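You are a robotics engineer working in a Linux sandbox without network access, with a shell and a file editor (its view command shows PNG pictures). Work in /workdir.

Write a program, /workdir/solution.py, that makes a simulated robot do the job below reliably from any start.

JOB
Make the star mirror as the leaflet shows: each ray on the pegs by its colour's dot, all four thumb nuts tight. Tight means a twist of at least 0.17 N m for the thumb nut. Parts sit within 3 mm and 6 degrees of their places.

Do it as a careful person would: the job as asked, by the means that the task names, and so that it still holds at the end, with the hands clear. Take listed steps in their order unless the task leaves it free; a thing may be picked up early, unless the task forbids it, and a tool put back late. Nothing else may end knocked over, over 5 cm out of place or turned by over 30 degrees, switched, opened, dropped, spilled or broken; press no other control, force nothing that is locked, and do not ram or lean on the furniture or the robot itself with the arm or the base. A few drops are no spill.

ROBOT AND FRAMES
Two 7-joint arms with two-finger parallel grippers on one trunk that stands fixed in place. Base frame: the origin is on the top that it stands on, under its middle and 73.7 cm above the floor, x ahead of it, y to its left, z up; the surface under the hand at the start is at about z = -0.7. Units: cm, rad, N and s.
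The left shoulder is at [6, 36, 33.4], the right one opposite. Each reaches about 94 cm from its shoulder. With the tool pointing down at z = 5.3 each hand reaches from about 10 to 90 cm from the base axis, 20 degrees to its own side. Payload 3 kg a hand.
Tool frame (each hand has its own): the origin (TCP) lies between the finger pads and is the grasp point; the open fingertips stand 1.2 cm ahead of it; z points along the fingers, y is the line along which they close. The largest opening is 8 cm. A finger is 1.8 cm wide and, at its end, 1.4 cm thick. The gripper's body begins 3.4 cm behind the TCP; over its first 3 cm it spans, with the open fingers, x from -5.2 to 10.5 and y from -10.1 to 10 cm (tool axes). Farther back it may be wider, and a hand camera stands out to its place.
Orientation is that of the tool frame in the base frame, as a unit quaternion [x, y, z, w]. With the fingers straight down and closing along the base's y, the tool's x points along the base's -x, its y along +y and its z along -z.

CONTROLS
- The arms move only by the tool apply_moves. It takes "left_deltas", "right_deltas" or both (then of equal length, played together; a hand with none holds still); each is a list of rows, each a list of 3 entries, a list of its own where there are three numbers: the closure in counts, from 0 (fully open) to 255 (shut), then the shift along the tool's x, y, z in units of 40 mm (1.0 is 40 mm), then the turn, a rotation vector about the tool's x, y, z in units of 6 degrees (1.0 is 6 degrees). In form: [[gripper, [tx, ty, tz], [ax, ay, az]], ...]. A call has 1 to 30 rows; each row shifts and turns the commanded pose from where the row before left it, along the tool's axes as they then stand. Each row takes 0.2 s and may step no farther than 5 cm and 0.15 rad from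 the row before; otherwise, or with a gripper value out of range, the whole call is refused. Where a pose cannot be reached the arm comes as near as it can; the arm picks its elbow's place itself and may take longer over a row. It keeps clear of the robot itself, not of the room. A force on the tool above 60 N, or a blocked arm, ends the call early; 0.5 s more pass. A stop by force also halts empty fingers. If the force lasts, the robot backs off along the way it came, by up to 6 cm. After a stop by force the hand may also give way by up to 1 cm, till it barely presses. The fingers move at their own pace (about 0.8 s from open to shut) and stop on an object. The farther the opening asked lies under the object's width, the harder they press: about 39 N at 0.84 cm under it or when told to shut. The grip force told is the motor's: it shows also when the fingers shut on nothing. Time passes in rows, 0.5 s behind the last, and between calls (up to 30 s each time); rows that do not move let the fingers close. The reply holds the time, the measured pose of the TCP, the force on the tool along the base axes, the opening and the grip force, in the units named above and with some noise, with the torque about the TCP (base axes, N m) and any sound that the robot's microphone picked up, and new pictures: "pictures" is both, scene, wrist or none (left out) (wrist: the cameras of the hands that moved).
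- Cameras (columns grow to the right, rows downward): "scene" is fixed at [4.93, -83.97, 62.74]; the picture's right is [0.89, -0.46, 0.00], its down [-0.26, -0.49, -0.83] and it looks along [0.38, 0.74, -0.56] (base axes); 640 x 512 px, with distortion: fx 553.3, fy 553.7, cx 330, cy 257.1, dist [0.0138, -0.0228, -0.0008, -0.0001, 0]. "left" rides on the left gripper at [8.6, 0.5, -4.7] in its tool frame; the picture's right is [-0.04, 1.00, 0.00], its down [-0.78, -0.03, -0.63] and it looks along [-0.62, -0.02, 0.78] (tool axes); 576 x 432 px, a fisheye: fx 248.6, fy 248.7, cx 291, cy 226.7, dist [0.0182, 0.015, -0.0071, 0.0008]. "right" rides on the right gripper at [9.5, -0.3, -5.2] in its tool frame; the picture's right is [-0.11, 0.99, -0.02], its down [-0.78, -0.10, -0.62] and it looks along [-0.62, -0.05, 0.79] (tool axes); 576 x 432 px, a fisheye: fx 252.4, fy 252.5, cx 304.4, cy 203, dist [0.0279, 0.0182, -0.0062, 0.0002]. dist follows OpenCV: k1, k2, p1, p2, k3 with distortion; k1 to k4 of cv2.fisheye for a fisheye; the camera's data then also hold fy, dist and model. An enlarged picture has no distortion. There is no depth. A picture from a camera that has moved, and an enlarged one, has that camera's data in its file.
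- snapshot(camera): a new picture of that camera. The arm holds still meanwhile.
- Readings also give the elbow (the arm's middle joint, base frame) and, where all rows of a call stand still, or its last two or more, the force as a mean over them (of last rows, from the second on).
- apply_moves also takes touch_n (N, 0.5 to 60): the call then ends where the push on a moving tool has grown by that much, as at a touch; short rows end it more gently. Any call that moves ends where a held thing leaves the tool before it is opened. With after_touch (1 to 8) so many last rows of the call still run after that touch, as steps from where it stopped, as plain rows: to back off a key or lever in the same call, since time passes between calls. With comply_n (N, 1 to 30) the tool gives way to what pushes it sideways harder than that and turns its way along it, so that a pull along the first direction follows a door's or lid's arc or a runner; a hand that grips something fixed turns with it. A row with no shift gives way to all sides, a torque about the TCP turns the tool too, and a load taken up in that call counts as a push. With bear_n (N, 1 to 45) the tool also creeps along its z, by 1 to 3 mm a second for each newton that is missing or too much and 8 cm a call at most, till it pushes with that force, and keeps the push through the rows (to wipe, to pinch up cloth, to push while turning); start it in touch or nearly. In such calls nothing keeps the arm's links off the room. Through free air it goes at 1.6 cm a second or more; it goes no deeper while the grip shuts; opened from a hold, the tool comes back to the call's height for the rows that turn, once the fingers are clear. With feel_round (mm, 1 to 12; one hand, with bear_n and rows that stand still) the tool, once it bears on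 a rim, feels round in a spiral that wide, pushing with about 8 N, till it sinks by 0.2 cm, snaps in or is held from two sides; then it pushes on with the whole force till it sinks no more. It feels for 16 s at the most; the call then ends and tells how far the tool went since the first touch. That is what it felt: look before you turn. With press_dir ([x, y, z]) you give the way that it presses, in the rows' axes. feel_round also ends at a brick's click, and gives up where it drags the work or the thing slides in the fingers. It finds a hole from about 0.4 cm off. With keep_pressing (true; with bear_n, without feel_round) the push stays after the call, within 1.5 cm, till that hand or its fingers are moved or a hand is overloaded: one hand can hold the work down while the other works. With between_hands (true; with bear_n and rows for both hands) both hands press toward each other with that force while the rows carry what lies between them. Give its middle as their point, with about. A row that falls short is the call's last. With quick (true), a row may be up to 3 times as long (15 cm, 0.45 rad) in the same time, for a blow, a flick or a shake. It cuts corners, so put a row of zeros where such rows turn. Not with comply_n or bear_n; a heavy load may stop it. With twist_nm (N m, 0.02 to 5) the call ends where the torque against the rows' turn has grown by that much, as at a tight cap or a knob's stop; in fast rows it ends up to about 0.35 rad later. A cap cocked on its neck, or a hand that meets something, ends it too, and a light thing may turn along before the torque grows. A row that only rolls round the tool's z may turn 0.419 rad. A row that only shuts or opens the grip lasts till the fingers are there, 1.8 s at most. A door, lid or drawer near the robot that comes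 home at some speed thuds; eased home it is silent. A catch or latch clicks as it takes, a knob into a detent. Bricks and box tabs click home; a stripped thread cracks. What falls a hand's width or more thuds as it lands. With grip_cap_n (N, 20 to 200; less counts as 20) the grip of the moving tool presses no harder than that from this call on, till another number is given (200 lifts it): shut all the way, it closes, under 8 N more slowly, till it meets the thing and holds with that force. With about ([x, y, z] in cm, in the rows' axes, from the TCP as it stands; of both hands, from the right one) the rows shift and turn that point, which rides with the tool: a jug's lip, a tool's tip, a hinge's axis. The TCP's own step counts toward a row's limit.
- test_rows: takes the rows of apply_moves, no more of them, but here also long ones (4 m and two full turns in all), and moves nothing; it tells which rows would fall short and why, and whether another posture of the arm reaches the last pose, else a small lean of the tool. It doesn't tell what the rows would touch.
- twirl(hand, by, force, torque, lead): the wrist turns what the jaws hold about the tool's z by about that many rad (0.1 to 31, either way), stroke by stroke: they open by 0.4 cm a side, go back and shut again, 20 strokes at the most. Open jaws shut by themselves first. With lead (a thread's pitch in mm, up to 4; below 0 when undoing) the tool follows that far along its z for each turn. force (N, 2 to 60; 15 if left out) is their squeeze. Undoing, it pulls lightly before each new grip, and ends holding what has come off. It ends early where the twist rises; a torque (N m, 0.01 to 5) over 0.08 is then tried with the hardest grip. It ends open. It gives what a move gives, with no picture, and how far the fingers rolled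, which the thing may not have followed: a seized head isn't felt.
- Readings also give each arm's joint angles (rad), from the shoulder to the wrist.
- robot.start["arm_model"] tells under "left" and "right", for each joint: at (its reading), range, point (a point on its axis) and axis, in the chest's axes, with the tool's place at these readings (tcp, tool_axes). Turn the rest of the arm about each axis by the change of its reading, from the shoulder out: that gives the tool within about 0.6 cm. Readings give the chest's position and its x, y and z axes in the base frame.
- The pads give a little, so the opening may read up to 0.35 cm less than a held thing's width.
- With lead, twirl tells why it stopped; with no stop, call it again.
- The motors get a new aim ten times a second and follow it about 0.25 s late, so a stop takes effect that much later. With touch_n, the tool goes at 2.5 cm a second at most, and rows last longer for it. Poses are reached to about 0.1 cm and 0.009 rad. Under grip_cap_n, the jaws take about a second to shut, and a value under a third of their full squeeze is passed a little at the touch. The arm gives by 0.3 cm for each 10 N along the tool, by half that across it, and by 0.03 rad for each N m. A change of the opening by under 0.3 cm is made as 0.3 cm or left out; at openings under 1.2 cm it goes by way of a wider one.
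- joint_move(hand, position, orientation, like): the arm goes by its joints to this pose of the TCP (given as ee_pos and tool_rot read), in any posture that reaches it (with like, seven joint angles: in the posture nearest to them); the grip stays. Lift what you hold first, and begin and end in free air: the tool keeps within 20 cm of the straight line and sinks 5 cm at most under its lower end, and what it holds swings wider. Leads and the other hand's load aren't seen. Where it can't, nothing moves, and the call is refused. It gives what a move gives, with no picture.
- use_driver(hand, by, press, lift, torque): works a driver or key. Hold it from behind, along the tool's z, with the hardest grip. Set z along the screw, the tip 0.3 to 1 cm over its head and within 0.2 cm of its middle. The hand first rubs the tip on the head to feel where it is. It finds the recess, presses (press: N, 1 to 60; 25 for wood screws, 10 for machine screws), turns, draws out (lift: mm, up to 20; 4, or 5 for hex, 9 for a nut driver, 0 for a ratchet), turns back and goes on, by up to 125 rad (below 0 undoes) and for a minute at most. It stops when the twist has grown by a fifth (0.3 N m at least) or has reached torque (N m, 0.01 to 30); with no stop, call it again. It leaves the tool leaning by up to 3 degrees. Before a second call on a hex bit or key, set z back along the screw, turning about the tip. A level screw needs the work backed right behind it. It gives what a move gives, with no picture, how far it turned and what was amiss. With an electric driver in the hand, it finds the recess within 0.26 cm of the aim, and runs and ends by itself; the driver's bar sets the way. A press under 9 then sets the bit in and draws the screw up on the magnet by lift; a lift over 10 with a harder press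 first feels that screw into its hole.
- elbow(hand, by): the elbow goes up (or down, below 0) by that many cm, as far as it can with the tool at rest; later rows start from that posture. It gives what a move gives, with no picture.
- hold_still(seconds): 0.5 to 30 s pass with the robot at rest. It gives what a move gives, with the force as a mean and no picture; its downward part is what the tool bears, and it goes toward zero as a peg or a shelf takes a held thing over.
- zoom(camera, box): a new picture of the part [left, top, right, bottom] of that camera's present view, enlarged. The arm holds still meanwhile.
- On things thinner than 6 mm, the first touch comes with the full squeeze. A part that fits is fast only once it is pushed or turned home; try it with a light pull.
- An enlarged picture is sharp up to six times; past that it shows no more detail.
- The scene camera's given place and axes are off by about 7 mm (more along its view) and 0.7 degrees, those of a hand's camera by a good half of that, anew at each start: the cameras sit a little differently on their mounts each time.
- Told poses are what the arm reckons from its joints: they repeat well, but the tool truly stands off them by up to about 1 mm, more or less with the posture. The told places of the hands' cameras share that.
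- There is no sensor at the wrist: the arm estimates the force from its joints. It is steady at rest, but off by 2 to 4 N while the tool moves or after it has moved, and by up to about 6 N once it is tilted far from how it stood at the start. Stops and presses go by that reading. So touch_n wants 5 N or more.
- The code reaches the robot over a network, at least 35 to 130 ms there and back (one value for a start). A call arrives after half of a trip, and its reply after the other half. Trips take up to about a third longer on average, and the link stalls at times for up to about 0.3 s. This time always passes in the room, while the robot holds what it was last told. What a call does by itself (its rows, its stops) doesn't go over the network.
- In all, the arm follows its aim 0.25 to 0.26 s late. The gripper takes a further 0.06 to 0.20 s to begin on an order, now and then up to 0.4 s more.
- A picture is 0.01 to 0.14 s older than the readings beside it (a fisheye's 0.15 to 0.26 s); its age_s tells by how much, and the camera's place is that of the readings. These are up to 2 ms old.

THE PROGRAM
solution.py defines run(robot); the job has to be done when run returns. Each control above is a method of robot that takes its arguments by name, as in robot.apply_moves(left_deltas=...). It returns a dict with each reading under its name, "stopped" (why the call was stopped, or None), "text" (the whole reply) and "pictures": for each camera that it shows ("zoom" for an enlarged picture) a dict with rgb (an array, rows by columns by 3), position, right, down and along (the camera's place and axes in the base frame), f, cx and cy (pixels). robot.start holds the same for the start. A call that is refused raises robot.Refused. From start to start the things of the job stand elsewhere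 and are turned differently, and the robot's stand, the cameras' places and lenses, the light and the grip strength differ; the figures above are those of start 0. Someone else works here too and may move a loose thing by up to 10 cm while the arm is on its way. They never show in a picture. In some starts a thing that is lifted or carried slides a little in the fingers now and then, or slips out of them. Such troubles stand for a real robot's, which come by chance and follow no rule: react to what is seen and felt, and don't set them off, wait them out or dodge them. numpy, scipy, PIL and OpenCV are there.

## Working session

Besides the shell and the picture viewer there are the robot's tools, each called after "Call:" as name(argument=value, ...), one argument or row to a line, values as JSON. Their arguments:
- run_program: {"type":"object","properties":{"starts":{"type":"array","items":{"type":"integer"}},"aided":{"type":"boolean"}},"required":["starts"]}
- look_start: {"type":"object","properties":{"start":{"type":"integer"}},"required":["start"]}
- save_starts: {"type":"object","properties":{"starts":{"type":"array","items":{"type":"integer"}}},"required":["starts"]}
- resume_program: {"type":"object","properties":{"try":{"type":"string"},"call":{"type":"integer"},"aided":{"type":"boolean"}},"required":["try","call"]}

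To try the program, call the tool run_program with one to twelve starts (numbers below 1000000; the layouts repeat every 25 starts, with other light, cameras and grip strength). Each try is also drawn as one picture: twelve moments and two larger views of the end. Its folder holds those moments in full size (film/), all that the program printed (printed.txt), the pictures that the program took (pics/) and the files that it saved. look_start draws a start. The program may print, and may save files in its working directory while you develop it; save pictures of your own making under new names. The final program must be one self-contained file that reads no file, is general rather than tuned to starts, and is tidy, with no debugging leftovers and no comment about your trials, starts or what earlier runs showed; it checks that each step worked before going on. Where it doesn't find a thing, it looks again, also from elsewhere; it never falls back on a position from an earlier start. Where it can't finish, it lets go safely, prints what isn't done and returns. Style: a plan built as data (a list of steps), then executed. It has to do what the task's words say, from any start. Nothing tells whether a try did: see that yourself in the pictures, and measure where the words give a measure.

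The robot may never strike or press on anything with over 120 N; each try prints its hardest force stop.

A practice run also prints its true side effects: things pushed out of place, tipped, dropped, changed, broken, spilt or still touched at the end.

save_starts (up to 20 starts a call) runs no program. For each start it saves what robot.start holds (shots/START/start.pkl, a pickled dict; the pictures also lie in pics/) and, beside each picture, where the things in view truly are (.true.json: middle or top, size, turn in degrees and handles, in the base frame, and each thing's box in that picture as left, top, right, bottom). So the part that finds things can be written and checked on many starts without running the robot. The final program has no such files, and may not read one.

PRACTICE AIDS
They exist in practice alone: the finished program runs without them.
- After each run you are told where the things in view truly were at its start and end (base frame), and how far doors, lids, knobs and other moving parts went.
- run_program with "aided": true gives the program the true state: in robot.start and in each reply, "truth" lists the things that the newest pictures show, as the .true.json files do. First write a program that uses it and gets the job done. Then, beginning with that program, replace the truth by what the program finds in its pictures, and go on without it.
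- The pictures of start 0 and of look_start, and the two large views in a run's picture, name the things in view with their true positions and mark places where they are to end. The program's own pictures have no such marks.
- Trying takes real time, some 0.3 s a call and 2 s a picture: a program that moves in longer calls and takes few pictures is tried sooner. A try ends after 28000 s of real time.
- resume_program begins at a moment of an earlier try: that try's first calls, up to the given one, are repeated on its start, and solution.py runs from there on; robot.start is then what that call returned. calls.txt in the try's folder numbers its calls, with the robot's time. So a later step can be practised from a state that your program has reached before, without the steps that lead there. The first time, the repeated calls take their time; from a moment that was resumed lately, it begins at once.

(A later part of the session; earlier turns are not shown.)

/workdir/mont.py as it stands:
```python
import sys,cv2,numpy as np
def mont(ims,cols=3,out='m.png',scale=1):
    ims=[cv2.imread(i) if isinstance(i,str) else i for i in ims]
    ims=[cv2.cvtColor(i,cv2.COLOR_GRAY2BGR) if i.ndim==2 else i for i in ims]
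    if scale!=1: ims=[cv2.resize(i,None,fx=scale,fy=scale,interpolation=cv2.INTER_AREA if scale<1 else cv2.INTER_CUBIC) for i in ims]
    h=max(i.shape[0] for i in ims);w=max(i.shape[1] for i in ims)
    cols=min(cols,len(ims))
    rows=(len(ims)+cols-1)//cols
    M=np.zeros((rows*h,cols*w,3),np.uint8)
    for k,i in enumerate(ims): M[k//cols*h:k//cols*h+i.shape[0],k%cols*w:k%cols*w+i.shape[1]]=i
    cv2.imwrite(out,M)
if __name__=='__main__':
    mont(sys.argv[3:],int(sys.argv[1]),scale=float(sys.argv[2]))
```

```bash
cd /workdir && cat > lg.sh <<'E'
#!/bin/bash
sed 's/\(locate #[0-9]*\) [a-z ]*<[^>]*> -> /\1 /; s/stopped in row.*the commanded */touch /; s/  */ /g' $1/log.txt | cut -c1-${2:-170}
E
chmod +x lg.sh; ./lg.sh runs/012_start29 | sed -n '/^choose/,$p' | head -20; echo ...;  ./lg.sh runs/012_start29 420 | sed -n '/^choose hanger/,$p' | head -100
```

```text
choose teal ray<41.07 -23.79 1.26 y-0.9 t0.8> <45.38 5.39 1.55 y15.2 t0.0> 1 [0 0.17 -0.17] @71 #82
 -> {right {[0.25 0 -0.25] 0 1.33 0.06 0.00} <0.24 0.00 0.96 y180.0 t0.0> <0.00 0.00 0.00 y0.0 t0.0>}
pick teal ray<41.07 -23.79 1.26 y-0.9 t0.8> {right {[0.25 0 -0.25] 0 1.33 0.06 0.00} <0.24 0.00 0.96 y180.0 t0.0> <0.00 0.00 0.00 y0.0 t0.0>} @71 #82
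 locate #86 S0.83<41.08 -23.80 1.42 y-1.0 t0.1> d [ 0.01 -0.02 0.16 -0.81 -0.12 -0.06] 0.1s
 locate #89 S0.88<41.05 -23.81 1.42 y-1.0 t0.1> d [-0.03 -0.01 -0.01 -0.12 -0.05 -0.02] 0.1s
 closed 1.21 46.90 [-0.8 2. -0.5] <41.27 -23.84 2.41 y178.7 t0.3>
insert teal ray<41.05 -23.81 1.42 y-1.0 t0.1> {right {[0.25 0 -0.25] 0 1.33 0.06 0.00} <0.24 0.00 0.96 y180.0 t0.0> <0.00 0.00 0.00 y0.0 t0.0>} <6.84 2.83 0.00 y22.5 t0.0
 locate #95 S0.86<41.08 -23.81 6.88 y-0.9 t0.6> d [ 0.06 -0. -0.02 -0.55 0.22 0.25] 0.1s
 board [-0.05 -0.02 -0.05 -0.02] 
 locate #101 S0.85<45.33 5.40 3.82 y14.8 t0.2> d [-0.02 -0.03 -0.03 0.03 -0.01 -0.03] 0.1s
at [ 0.03 0.06 0.23 0. -0. -0.01] [1.1 1.2 1.8]
release teal ray<41.05 -23.81 1.42 y-1.0 t0.1> {right {[0.25 0 -0.25] 0 1.33 0.06 0.00} <0.23 0.00 1.02 y179.8 t0.5> <0.00 0.00 0.00 y0.0 t0.0>} @107 #103
locate #107 S0.86<45.34 5.48 1.48 y14.9 t0.1> d [ 0.03 0.1 -0.03 -0.05 0.08 -0.26] 0.1s
choose teal ray<50.68 29.13 1.30 y159.0 t2.7> <36.57 10.41 1.50 y105.1 t0.0> 1 [0 0.17 -0.17] @113 #108
 -> {left {[0.25 0 -0.25] 3.14 1.33 0.06 0.00} <0.24 0.00 0.96 y-0.0 t0.0> <0.00 0.00 0.00 y0.0 t0.0>}
pick teal ray<50.68 29.13 1.30 y159.0 t2.7> {left {[0.25 0 -0.25] 3.14 1.33 0.06 0.00} <0.24 0.00 0.96 y-0.0 t0.0> <0.00 0.00 0.00 y0.0 t0.0>} @113 #108
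 locate #112 S0.87<50.61 29.10 1.44 y158.9 t0.3> d [ 0.05 0.05 0.14 2.38 -0.39 -0.06] 0.1s
 locate #115 S0.91<50.62 29.11 1.45 y158.9 t0.2> d [-0.01 -0.02 0.01 0.18 0.03 -0.03] 0.1s
 closed 1.21 47.00 [0.8 0.3 0. ] <50.40 29.20 2.43 y159.0 t0.3>
insert teal ray<50.62 29.11 1.45 y158.9 t0.2> {left {[0.25 0 -0.25] 3.14 1.33 0.06 0.00} <0.24 0.00 0.96 y-0.0 t0.0> <0.00 0.00 0.00 y0.0 t0.0>} <-2.83 6.84 0.00 y112.5 t
...
choose hanger strap<51.14 39.28 1.55 y20.5 t0.9> <47.05 2.47 1.49 y-6.8 t0.0> 1 [0 0.17 -0.17] @331 #294
 -> {left {[-0.50 0 -0.20] 0 1.11 0.18 0.00} <-0.48 0.00 1.01 y180.0 t0.0> <0.00 0.00 0.00 y0.0 t0.0>}
pick hanger strap<51.14 39.28 1.55 y20.5 t0.9> {left {[-0.50 0 -0.20] 0 1.11 0.18 0.00} <-0.48 0.00 1.01 y180.0 t0.0> <0.00 0.00 0.00 y0.0 t0.0>} @331 #294
 locate #298 S0.90<51.18 39.29 1.42 y20.5 t0.2> d [ 0.04 0. -0.14 -0.68 -0.46 -0.08] 0.1s
 locate #301 S0.88<51.17 39.30 1.42 y20.5 t0.2> d [-0. 0. 0. -0.26 0.03 0.04] 0.1s
 closed 0.92 47.20 [1.4 0.5 1.1] <50.73 39.14 2.41 y-159.4 t0.2>
insert hanger strap<51.17 39.30 1.42 y20.5 t0.2> {left {[-0.50 0 -0.20] 0 1.11 0.18 0.00} <-0.48 0.00 1.01 y180.0 t0.0> <0.00 0.00 0.00 y0.0 t0.0>} <9.00 0.00 0.00 y0.0 t0.0> -0.10 @343 #305
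 locate #307 S0.86<51.15 39.32 6.91 y20.6 t0.2> d [-0.01 0.02 -0.02 -0.04 -0.08 0.02] 0.1s
 board [0.06 0.05 0.05 0.22] 
 locate #313 S0.89<47.11 2.51 3.86 y-6.6 t0.2> d [-0.01 -0.01 0.01 -0.02 0.05 -0.01] 0.1s
at [ 0.08 -0.03 0.22 -0. -0. -0. ] [ 2.1 -0.6 2.3]
release hanger strap<51.17 39.30 1.42 y20.5 t0.2> {left {[-0.50 0 -0.20] 0 1.11 0.18 0.00} <-0.48 -0.01 0.99 y180.0 t0.1> <0.00 0.00 0.00 y0.0 t0.0>} @354 #315
locate #319 S0.89<47.18 2.53 1.50 y-6.6 t0.2> d [ 0.07 -0. -0.03 -0.2 -0.1 -0.03] 0.1s
choose mirror<27.60 -34.52 0.64 y-7.3 t0.3> <38.48 3.54 1.53 y38.4 t0.0> 4 [0 0.17 -0.17] @361 #320
 -> {left {[0 0 0.55] 0 4.60 1.00 0.00} <0.00 0.00 1.73 y150.0 t0.0> <0.00 0.00 0.00 y-60.0 t0.0>}
pick mirror<27.60 -34.52 0.64 y-7.3 t0.3> {left {[0 0 0.55] 0 4.60 1.00 0.00} <0.00 0.00 1.73 y150.0 t0.0> <0.00 0.00 0.00 y-60.0 t0.0>} @361 #320
 locate #325 S0.89<27.64 -34.52 0.65 y-7.3 t0.4> d [ 0.03 0.01 0.01 0.05 -0.61 0. ] 0.1s
 locate #329 S0.91<27.62 -34.52 0.65 y-7.3 t0.2> d [-0.01 -0. 0. 0.11 0.18 0. ] 0.1s
 closed 4.30 46.70 [ 1.6 -0.8 2.7] <27.62 -34.53 2.52 y142.6 t0.2>
insert mirror<27.62 -34.52 0.65 y-7.3 t0.2> {left {[0 0 0.55] 0 4.60 1.00 0.00} <0.00 0.00 1.73 y150.0 t0.0> <0.00 0.00 0.00 y-60.0 t0.0>} <0.00 0.00 0.00 y45.0 t0.0> 0 @379 #333
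 locate #335 S0.90<27.62 -34.52 6.09 y-7.4 t0.1> d [-0.01 0. -0.16 0.02 0.1 0. ] 0.1s
 board [ 0.01 -0.01 -0. 0.09] 
 locate #341 S0.87<38.54 3.52 3.63 y-21.8 t0.2> d [ 0. 0.01 0.08 -0.06 0.22 0. ] 0.1s
 #343 apply_moves touch <38.55 3.55 3.38 y128.2 t0.3>
at [ 0.05 0.07 0.03 0. 0. -0.01] [ 2.5 -1.3 1.7]
release mirror<27.62 -34.52 0.65 y-7.3 t0.2> {left {[0 0 0.55] 0 4.60 1.00 0.00} <-0.01 -0.02 1.82 y150.0 t0.3> <0.00 0.00 0.00 y-60.0 t0.0>} @390 #343
locate #347 S0.88<38.56 3.56 1.55 y-21.5 t0.3> d [ 0.04 0.06 0.02 -0.14 -0.29 0. ] 0.1s
choose clamp ring<40.85 -34.01 1.30 y-16.9 t0.3> <38.50 3.53 1.90 y-6.5 t0.0> 4 [0 0.17 -0.17] @396 #348
 -> {right {[2.83 2.83 0.05] 2.36 3.55 0.30 0.00} <2.73 -2.73 1.25 y-135.0 t0.0> <0.00 0.00 0.00 y0.0 t0.0>}
pick clamp ring<40.85 -34.01 1.30 y-16.9 t0.3> {right {[2.83 2.83 0.05] 2.36 3.55 0.30 0.00} <2.73 -2.73 1.25 y-135.0 t0.0> <0.00 0.00 0.00 y0.0 t0.0>} @396 #348
 locate #352 S0.92<40.87 -33.94 1.41 y-16.9 t0.0> d [ 0. 0.06 0.11 0.07 0.26 -0.02] 0.1s
 locate #355 S0.92<40.85 -33.95 1.42 y-16.9 t0.0> d [-0.02 -0.01 0. 0. 0. -0.01] 0.1s
 closed 3.30 47.20 [-0.1 3. 0.7] <42.71 -37.35 2.70 y-151.8 t0.2>
insert clamp ring<40.85 -33.95 1.42 y-16.9 t0.0> {right {[2.83 2.83 0.05] 2.36 3.55 0.30 0.00} <2.73 -2.73 1.25 y-135.0 t0.0> <0.00 0.00 0.00 y0.0 t0.0>} <0.00 0.00 0.38 y0.0 t0.0> 1.72 @409 #359
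 locate #361 S0.85<40.85 -33.91 6.89 y-17.8 t0.2> d [ 0.01 0.07 -0.07 -0.02 0.13 -1.03] 0.1s
 board [-0.05 0.05 0. -0.06] 
 locate #368 S0.88<38.42 3.57 5.18 y-6.3 t0.0> d [-0.03 -0.05 0.01 -0.04 0.02 0.12] 0.1s
at [ 0.03 0.02 1.15 -0. 0. -0. ] [0.6 2.9 0.7]
release clamp ring<40.85 -33.95 1.42 y-16.9 t0.0> {right {[2.83 2.83 0.05] 2.36 3.55 0.30 0.00} <2.79 -2.69 1.28 y-134.1 t0.2> <0.00 0.00 0.00 y0.0 t0.0>} @420 #370
locate #374 S0.83<38.51 3.61 1.87 y-6.6 t0.0> d [ 0.06 0.03 -0.03 -0.01 -0.04 -0.06] 0.2s
choose thumb nut<36.28 41.44 0.68 y19.2 t0.9> <42.67 3.10 2.48 y-6.6 t0.0> 12 [0] @427 #375
 -> {left {[0 0 0.50] 0.26 2.42 1.00 0.00} <0.00 0.00 1.68 y165.0 t0.0> <0.00 0.00 0.00 y-0.0 t0.0>}
pick thumb nut<36.28 41.44 0.68 y19.2 t0.9> {left {[0 0 0.50] 0.26 2.42 1.00 0.00} <0.00 0.00 1.68 y165.0 t0.0> <0.00 0.00 0.00 y-0.0 t0.0>} @427 #375
 locate #379 S0.92<36.23 41.40 0.74 y19.0 t0.0> d [-0.06 -0.02 0.06 -0.84 -0.32 -0.22] 0.1s
 locate #382 S0.93<36.25 41.40 0.69 y19.1 t0.0> d [ 0.01 -0.01 -0.05 0.05 -0.01 0.04] 0.1s
 closed 2.16 46.80 [ 1.1 -0.9 -0.5] <36.24 41.35 2.30 y-176.1 t0.3>
insert thumb nut<36.25 41.40 0.69 y19.1 t0.0> {left {[0 0 0.50] 0.26 2.42 1.00 0.00} <0.00 0.00 1.68 y165.0 t0.0> <0.00 0.00 0.00 y-0.0 t0.0>} <4.40 0.00 0.98 y0.0 t0.0> 1.72 @440 #386
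 locate #388 S0.89<36.21 41.37 6.29 y28.2 t0.5> d [-0.02 -0. 0.15 -0.24 -0.64 9.3 ] 0.1s
 board [ 0.06 -0.02 0.01 0.03] 
 locate #394 S0.91<42.74 3.08 5.24 y-6.6 t0.0> d [-0.01 -0. 0. 0.11 0.05 -0.12] 0.1s
 #396 apply_moves touch <42.77 3.03 4.62 y149.1 t0.6>
at [-0.01 -0.01 0.53 0. -0. -0. ] [ 0.9 -0.8 1.2]
 #397 twirl None [head pan, tilt: [0.113, 1.063] fingers rolled: 19.897 strokes: 7] <42.61 3.01 4.39 y-91.5 t0.4>
locate #399 S0.80<42.63 2.95 2.77 y20.9 t0.1> d [-0.08 -0.13 -0.02 -0.1 -0.01 27.33] 0.8s
 #400 twirl None [head pan, tilt: [0.113, 1.063] fingers rolled: 15.708 strokes: 6] <42.60 2.98 4.34 y-92.4 t0.3>
locate #402 S0.77<42.64 2.96 2.58 y-10.1 t0.1> d [-0.08 -0.13 -0.16 -0.07 0.04 -3.52] 0.7s
 #403 twirl the twist at the wrist rose to the torque asked for [head pan, tilt: [0.113, 1.063] fingers rolled: 6.353 strokes: 5 stopped: the twist at the wrist rose to the torque asked for] <42.64 2.85 4.36 y55.8 t0.2>
locate #405 S0.73<42.69 2.90 2.51 y-8.7 t0.2> d [-0.02 -0.18 -0.25 0.15 0.05 -2.16] 0.8s
 #406 twirl None [head pan, tilt: [0.113, 1.063] fingers rolled: 5.812 strokes: 10] <42.75 2.96 4.38 y-120.9 t0.3>
locate #408 S0.83<42.74 2.90 2.52 y-12.0 t0.1> d [ 0.03 -0.17 -0.26 -0.09 0.05 -5.48] 0.1s
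 #409 twirl the arm has no room for the strokes [head pan, tilt: [0.113, 1.063] fingers rolled: 0.035 strokes: 5 stopped: the arm has no room for the strokes] <42.75 2.97 4.36 y-121.3 t0.2>
locate #411 S0.82<42.73 2.91 2.52 y-11.2 t0.1> d [ 0.01 -0.16 -0.24 -0.09 0.05 -4.65] 0.1s
release thumb nut<36.25 41.40 0.69 y19.1 t0.0> {left {[0 0 0.50] 0.26 2.42 1.00 0.00} <0.06 -0.02 1.60 y155.8 t0.6> <0.00 0.00 0.00 y-0.0 t0.0>} @724 #411
 !! release Trouble('the left arm fell short of [42.8 3. 10.4]')
Traceback (most recent call last):
 File "solution.py", line 1327, in run
 try: main(robot)
 ~~~~^^^^^^^
 File "solution.py", line 1356, in run
 F.release(part,m)
 ~~~~~~~~~^^^^^^^^
 File "solution.py", line 1287, in g
 try: r=f(*a,**k)
 ~^^^^^^^^
 File "solution.py", line 1263, in release
 body.slide(hand, shifted(body.aim[hand], HOVER * UP), 1.0)
 ~~~~~~~~~~^^^^^^^^^^^^^^^^^^^^^^^^^^^^^^^^^^^^^^^^^^^^^^^^
 File "solution.py", line 383, in slide
 raise Trouble(f"the {hand} arm fell short of {np.round(goal[:3, 3], 1)}")
<run_path>.Trouble: the left arm fell short of [42.8 3. 10.4]
END 1178.6624982357025 726.6
```

```bash
cd /workdir && python3 mont.py 4 .7 runs/012_start29/v0{101,107,313,341,368,374,394,411}.jpg; sed -n 395,398p runs/012_start29/calls.txt; cat > solution.py <<'E'
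import numpy as np,sys,time
def run(robot):
    sys.stdout=open('log.txt','w'); t0=time.time()
    def go(rows,tag='',**k):
        r=robot.apply_moves(left_deltas=rows,**k)
        print(tag,'%.1f'%r['clock'],np.round(r['left_ee_pos'],2),r['left_ft_force'],r['left_moment'],r['left_width'],r['left_grip_force'],np.round(r['left_joint angles'],2)[[0,2,4,6]],(r['stopped'] or '')[:70],[l for l in r['text'].split('\n') if not l.startswith(('left_','right_','clock','chest','head','stopped'))],flush=True)
        return r
    Z=[0,0,0]; U=np.radians(6)
    def roll(g,a,n,dz=0): return [[g,[0,0,dz/4/n],[0,0,a/n/U]]]*n
    print(robot.start['text'])
    go([[255,Z,Z]]*2,'rest',grip_cap_n=20)
    go(roll(255,1.2,4),'first'); tot=1.2
    for k in range(9):
        go([[160,Z,Z]]+roll(160,-4,10)+[[160,[0,0,.049/4],Z]],'back')
        go([[255,Z,Z]],'shut')
        r=go(roll(255,4,10),'turn',twist_nm=.1); tot+=4
        if r['stopped']: break
    for j in range(4):
        go([[160,Z,Z]]+roll(160,-3.14,10),'back'); go([[255,Z,Z]]*3,'shut',grip_cap_n=200)
        r=go(roll(255,3.14,30),'slow',twist_nm=.08)
        if r['stopped']: break
    go([[160,Z,Z]]+roll(160,-2.09,10),'back'); go([[255,Z,Z]]*3,'shut')
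    for k in range(36):
        r=go(roll(255,.06,2)+[[255,Z,Z]]*2,'step')
        if k%6==0: print([t for t in robot.snapshot(camera='left')['truth'] if 'nut' in t['name'] and t['centre'][1]<20 or 'back' in t['name']])
E
```

```text
395 446.5 s apply_moves
396 450.6 s apply_moves
397 514.0 s twirl
398 515.0 s apply_moves
```

View /workdir/m.png

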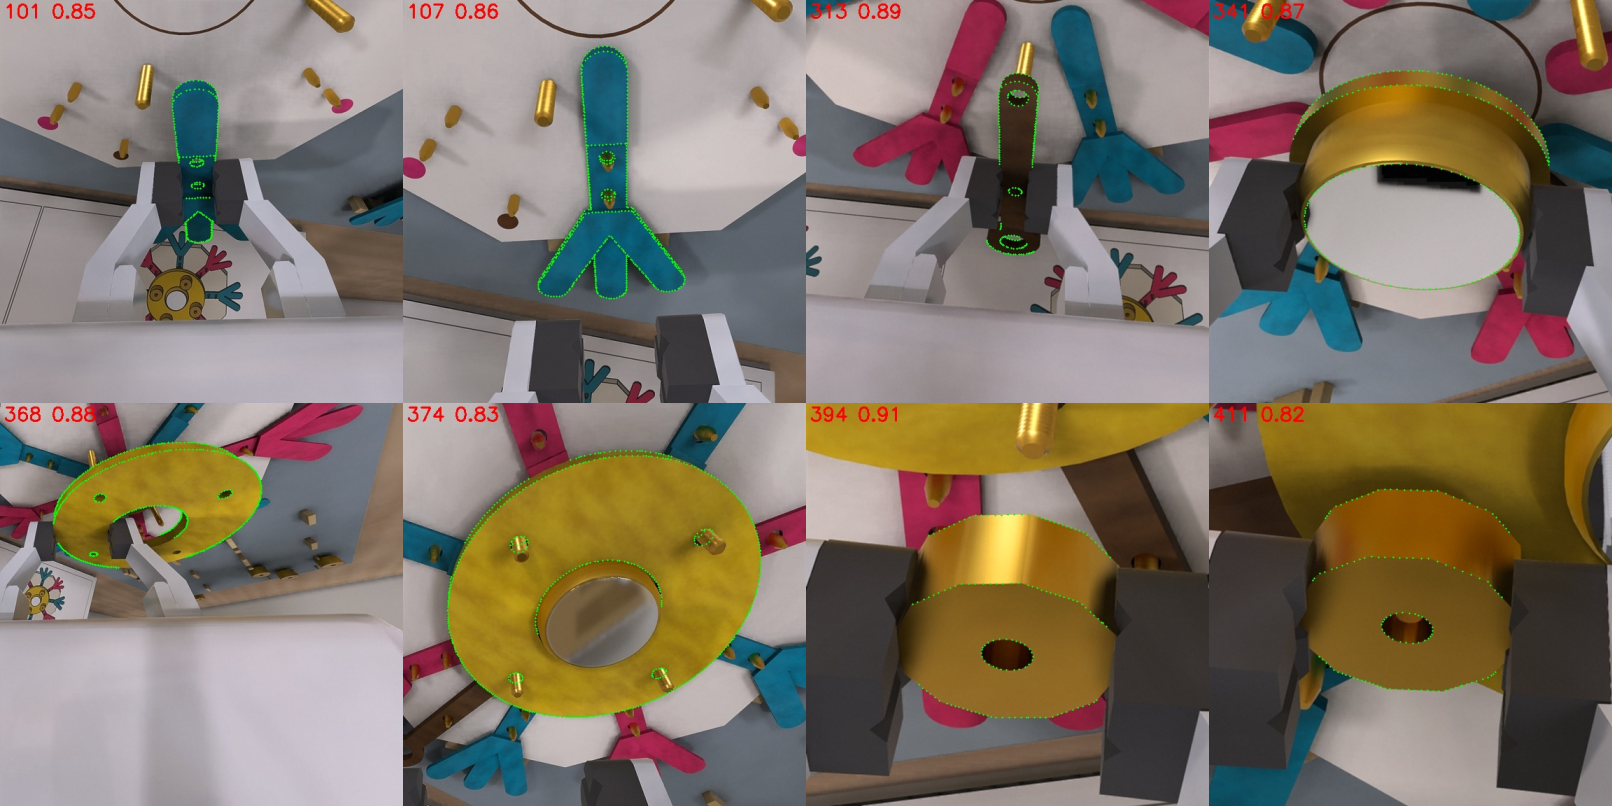

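Call:
resume_program(
  try="012_start29",
  call=396,
  aided=true,
)

```text
start 29: the program ran to its end; ended at 518 s after 52 calls; force stops 0; side effects: sm nut1 is still touched; picture: runs/013_start29/film.png
truly, at the start (base frame, cm): forked ray middle [33.7, 22.7, 1.6], turned -5.0 degrees; forked ray middle [34.7, 30.9, 1.6], turned -14.0 degrees; forked ray middle [48.2, 21.1, 1.6], turned 5.0 degrees; forked ray middle [29.1, -13.9, 1.6], turned -24.0 degrees; forked ray middle [49.5, 29.5, 1.6], turned 159.0 degrees; forked ray middle [27.9, -22.1, 1.6], turned 168.0 degrees; forked ray middle [42.2, -23.9, 1.6], turned -1.0 degrees; forked ray middle [42.8, -15.9, 1.6], turned -8.0 degrees; hanger strap middle [51.1, 39.2, 1.6], turned -70.0 degrees; round mirror middle [27.6, -34.5, 1.5], turned -120.0 degrees; clamp ring middle [40.8, -34.0, 1.7], turned -107.0 degrees; thumb nut middle [31.2, 39.9, 1.3], turned 88.0 degrees; thumb nut middle [36.3, 41.4, 1.3], turned -161.0 degrees; thumb nut middle [38.7, 36.0, 1.3], turned -40.0 degrees; thumb nut middle [53.1, 46.9, 0.4], turned -80.0 degrees; leaflet middle [65.2, -4.1, 13.5], turned -98.0 degrees
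truly, at the end (base frame, cm): forked ray middle [30.6, 1.5, 1.8], turned -167.0 degrees; forked ray middle [45.6, -0.6, 1.8], turned -30.0 degrees; forked ray middle [40.6, -4.4, 1.8], turned -76.0 degrees; forked ray middle [34.3, -3.6, 1.8], turned -120.0 degrees; forked ray middle [36.4, 11.5, 1.8], turned 104.0 degrees; forked ray middle [31.3, 7.7, 1.8], turned 150.0 degrees; forked ray middle [46.5, 5.6, 1.8], turned 14.0 degrees; forked ray middle [42.7, 10.6, 1.8], turned 59.0 degrees; hanger strap middle [47.1, 2.4, 1.8], turned -98.0 degrees; round mirror middle [38.5, 3.5, 2.4], turned -135.0 degrees; clamp ring middle [38.5, 3.6, 2.3], turned -98.0 degrees; thumb nut middle [42.7, 3.0, 3.6], turned -66.0 degrees; thumb nut middle [38.7, 36.0, 1.3], turned -40.0 degrees; thumb nut middle [53.1, 46.9, 0.4], turned -80.0 degrees; eight-sided backboard middle [38.5, 3.5, 2.2], turned -98.0 degrees; mirror kit board middle [38.5, 3.5, 0.7], turned -97.0 degrees
```

```bash
cd /workdir; cut -c1-210 runs/013_start29/log.txt | sed 's/  */ /g' | grep -v '^\[{' | head -50;  grep '^\[{' runs/013_start29/log.txt | tail -1
```

```text
clock: 450.6
left_ee_pos: [42.75, 3.05, 4.61]
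left_tool_rot: [0.266, 0.964, 0.001, -0.005]
left_ft_force: [0.9, -0.8, 1.2]
left_moment: [0.25, 0.13, 0.13]
left_width: 2.16
left_grip_force: 46.9
left_joint angles: [0.702, 0.417, 0.024, 2.388, -0.024, 0.346, 0.208]
left_elbow: [21.4, 22.7, 58.89]
right_ee_pos: [39.05, -28.79, 45.02]
right_tool_rot: [0.001, 0.966, 0.001, -0.259]
right_ft_force: [-0.3, 1.3, -1.6]
right_moment: [0.01, 0.01, 0.23]
right_width: 3.89
right_grip_force: 0.0
right_joint angles: [0.105, -0.346, 0.045, 2.093, 0.094, 1.911, 0.154]
right_elbow: [3.09, -35.91, 65.9]
left joints allow a turn about the tool's z of: [4.538, -2.618]
chest position: [-0.01, 0.01, 33.4]
chest axes: [[1.0, 0.0, 0.0], [0.0, 1.0, 0.0], [0.0, 0.0, 1.0]]
head pan, tilt: [0.113, 1.063]
stopped in row 17 (left hand): the force on the tool changed by as much as was asked; the commanded pose now lies on the row's line, as far along as the tool got
rest 451.5 [42.75 3.05 4.61] [1.2, -1.0, 1.0] [0.27, 0.13, 0.16] 2.19 19.9 [ 0.7 0.02 -0.02 0.21] ["left joints allow a turn about the tool's z of: [4.538, -2.618]"]
first 452.9 [42.7 3.03 4.6 ] [0.7, -3.4, 0.3] [-0.06, 0.21, 0.07] 2.19 20.7 [ 0.43 0.26 -0.3 -0.79] ["left joints allow a turn about the tool's z of: [3.316, -3.84]"]
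back 457.0 [42.72 3.11 4.63] [1.8, 0.2, -0.6] [0.05, 0.22, -0.05] 2.99 0.1 [ 1.94 -1.12 1.3 2.07] ["left hand out of reach, approached as far as the arm can: row 11 (row 11: the arm would meet the robot's
shut 458.4 [42.71 3.1 4.62] [1.2, 0.4, -0.5] [0.01, 0.18, -0.06] 2.19 16.5 [ 1.94 -1.12 1.3 2.07] ["left joints allow a turn about the tool's z of: [6.283, 0.0]"]
turn 459.3 [42.71 3.1 4.62] [0.8, 0.0, 0.0] [0.1, 0.12, 0.0] 2.19 16.4 [ 1.93 -1.11 1.29 1.96] stopped in row 2 (left hand): the torque grew by the amount asked; the ["left joints allow a turn about the to
back 460.4 [42.73 3.11 4.63] [0.8, 0.1, 1.0] [0.09, 0.15, 0.03] 2.99 0.2 [ 1.95 -1.13 1.31 2.07] ["left hand out of reach, approached as far as the arm can: row 2 (row 2: the arm would meet the robot's bod
shut 462.5 [42.71 3.03 4.63] [-0.2, 2.6, 1.8] [0.01, 0.03, 0.03] 2.16 47.1 [ 1.95 -1.13 1.31 2.08] ["left joints allow a turn about the tool's z of: [6.283, 0.0]"]
slow 465.2 [42.76 3.05 4.62] [-0.5, -0.3, 1.5] [0.04, 0.01, 0.1] 2.16 47.2 [ 1.91 -1.08 1.26 1.31] stopped in row 9 (left hand): the torque grew by the amount asked; the ["left joints allow a turn about the
back 467.2 [42.75 3.02 4.6 ] [2.1, 0.0, 2.2] [0.05, 0.28, 0.08] 2.96 0.1 [ 1.96 -1.14 1.32 2.07] ['left hand out of reach, approached as far as the arm can: row 6 (row 6: joint 7 at its end (1 is at the sh
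shut 468.5 [42.72 3. 4.59] [0.5, -0.5, 1.6] [0.01, 0.29, 0.01] 2.16 46.8 [ 1.96 -1.13 1.32 2.07] ["left joints allow a turn about the tool's z of: [6.283, 0.0]"]
step 469.8 [42.72 3. 4.59] [1.0, -0.4, 0.0] [0.17, 0.13, -0.09] 2.16 46.7 [ 1.95 -1.13 1.32 2.02] ["left joints allow a turn about the tool's z of: [6.283, 0.0]"]
step 471.2 [42.72 3. 4.59] [0.9, -0.3, 2.2] [-0.03, 0.08, -0.02] 2.16 47.4 [ 1.95 -1.13 1.31 1.96] ["left joints allow a turn about the tool's z of: [6.283, 0.0]"]
step 472.6 [42.72 3. 4.59] [0.3, -0.2, -0.5] [0.04, -0.16, -0.05] 2.16 47.5 [ 1.95 -1.12 1.31 1.9 ] ["left joints allow a turn about the tool's z of: [6.283, -0.175]"]
step 473.9 [42.72 3. 4.59] [1.2, -0.7, 0.6] [0.01, 0.0, 0.04] 2.16 46.9 [ 1.94 -1.12 1.3 1.84] ["left joints allow a turn about the tool's z of: [6.283, -0.175]"]
step 475.3 [42.73 3. 4.59] [1.5, -0.9, 0.0] [0.03, 0.26, -0.02] 2.16 47.0 [ 1.94 -1.12 1.3 1.78] ["left joints allow a turn about the tool's z of: [6.283, -0.175]"]
step 476.6 [42.73 3. 4.59] [0.7, 0.0, 1.1] [0.09, 0.09, 0.02] 2.16 46.8 [ 1.94 -1.12 1.3 1.72] ["left joints allow a turn about the tool's z of: [6.283, -0.349]"]
step 478.0 [42.73 3. 4.59] [1.3, -0.1, -0.5] [0.17, 0.12, -0.15] 2.16 47.0 [ 1.94 -1.11 1.29 1.66] ["left joints allow a turn about the tool's z of: [6.283, -0.349]"]
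step 479.3 [42.73 3. 4.59] [2.5, 0.0, 1.4] [-0.11, 0.22, 0.07] 2.16 47.1 [ 1.93 -1.11 1.29 1.61] ["left joints allow a turn about the tool's z of: [6.283, -0.349]"]
step 480.7 [42.73 3. 4.59] [1.2, -1.0, -0.6] [0.15, 0.16, 0.02] 2.16 47.5 [ 1.93 -1.1 1.28 1.55] ["left joints allow a turn about the tool's z of: [6.283, -0.524]"]
step 482.0 [42.73 3. 4.59] [2.5, 0.1, 0.5] [-0.01, 0.31, -0.03] 2.16 46.7 [ 1.93 -1.1 1.28 1.49] ["left joints allow a turn about the tool's z of: [6.283, -0.524]"]
step 483.4 [42.73 3. 4.58] [-0.1, 0.2, 0.2] [0.02, -0.05, -0.1] 2.16 47.6 [ 1.92 -1.1 1.27 1.44] ["left joints allow a turn about the tool's z of: [6.283, -0.524]"]
step 484.7 [42.74 3.01 4.58] [-0.7, -0.3, 0.4] [-0.01, -0.16, 0.01] 2.16 46.5 [ 1.92 -1.09 1.27 1.37] ["left joints allow a turn about the tool's z of: [6.283, -0.698]"]
step 486.1 [42.74 3. 4.58] [0.8, -0.2, -0.1] [0.06, -0.02, 0.09] 2.16 46.6 [ 1.92 -1.1 1.28 1.3 ] ["left joints allow a turn about the tool's z of: [6.283, -0.698]"]
step 487.4 [42.74 3. 4.58] [1.0, -0.6, 0.0] [-0.06, 0.1, 0.19] 2.16 47.0 [ 1.92 -1.09 1.27 1.25] ["left joints allow a turn about the tool's z of: [6.283, -0.698]"]
step 488.8 [42.74 3. 4.58] [0.3, 0.4, -0.5] [-0.09, 0.12, 0.03] 2.16 47.1 [ 1.91 -1.09 1.27 1.19] ["left joints allow a turn about the tool's z of: [6.283, -0.873]"]
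step 490.1 [42.75 3. 4.58] [1.5, -1.0, 0.2] [0.01, 0.09, 0.09] 2.16 47.3 [ 1.91 -1.08 1.26 1.13] ["left joints allow a turn about the tool's z of: [6.283, -0.873]"]
step 491.5 [42.75 3. 4.58] [1.8, -0.2, 1.7] [0.05, 0.19, 0.03] 2.16 46.7 [ 1.9 -1.08 1.25 1.08] ["left joints allow a turn about the tool's z of: [6.283, -0.873]"]
step 493.6 [42.74 3. 4.6 ] [1.3, -1.8, 1.0] [0.15, -0.06, 0.05] 2.16 47.1 [ 1.9 -1.07 1.24 1.02] ["left joints allow a turn about the tool's z of: [6.283, -1.047]"]
[{'name': 'thumb nut', 'centre': [42.7, 3.0, 3.6], 'size': [2.4, 2.4, 1.3], 'yaw': -49.0, 'tilt': 0, 'foot_top_z': [3.0, 4.2]}, {'name': 'eight-sided backboard', 'centre': [38.5, 3.6, 2.2], 'size': [21.9, 21.9, 2.9], 'yaw': -97.0, 'tilt': 0, 'foot_top_z': [0.7, 3.6]}]
```

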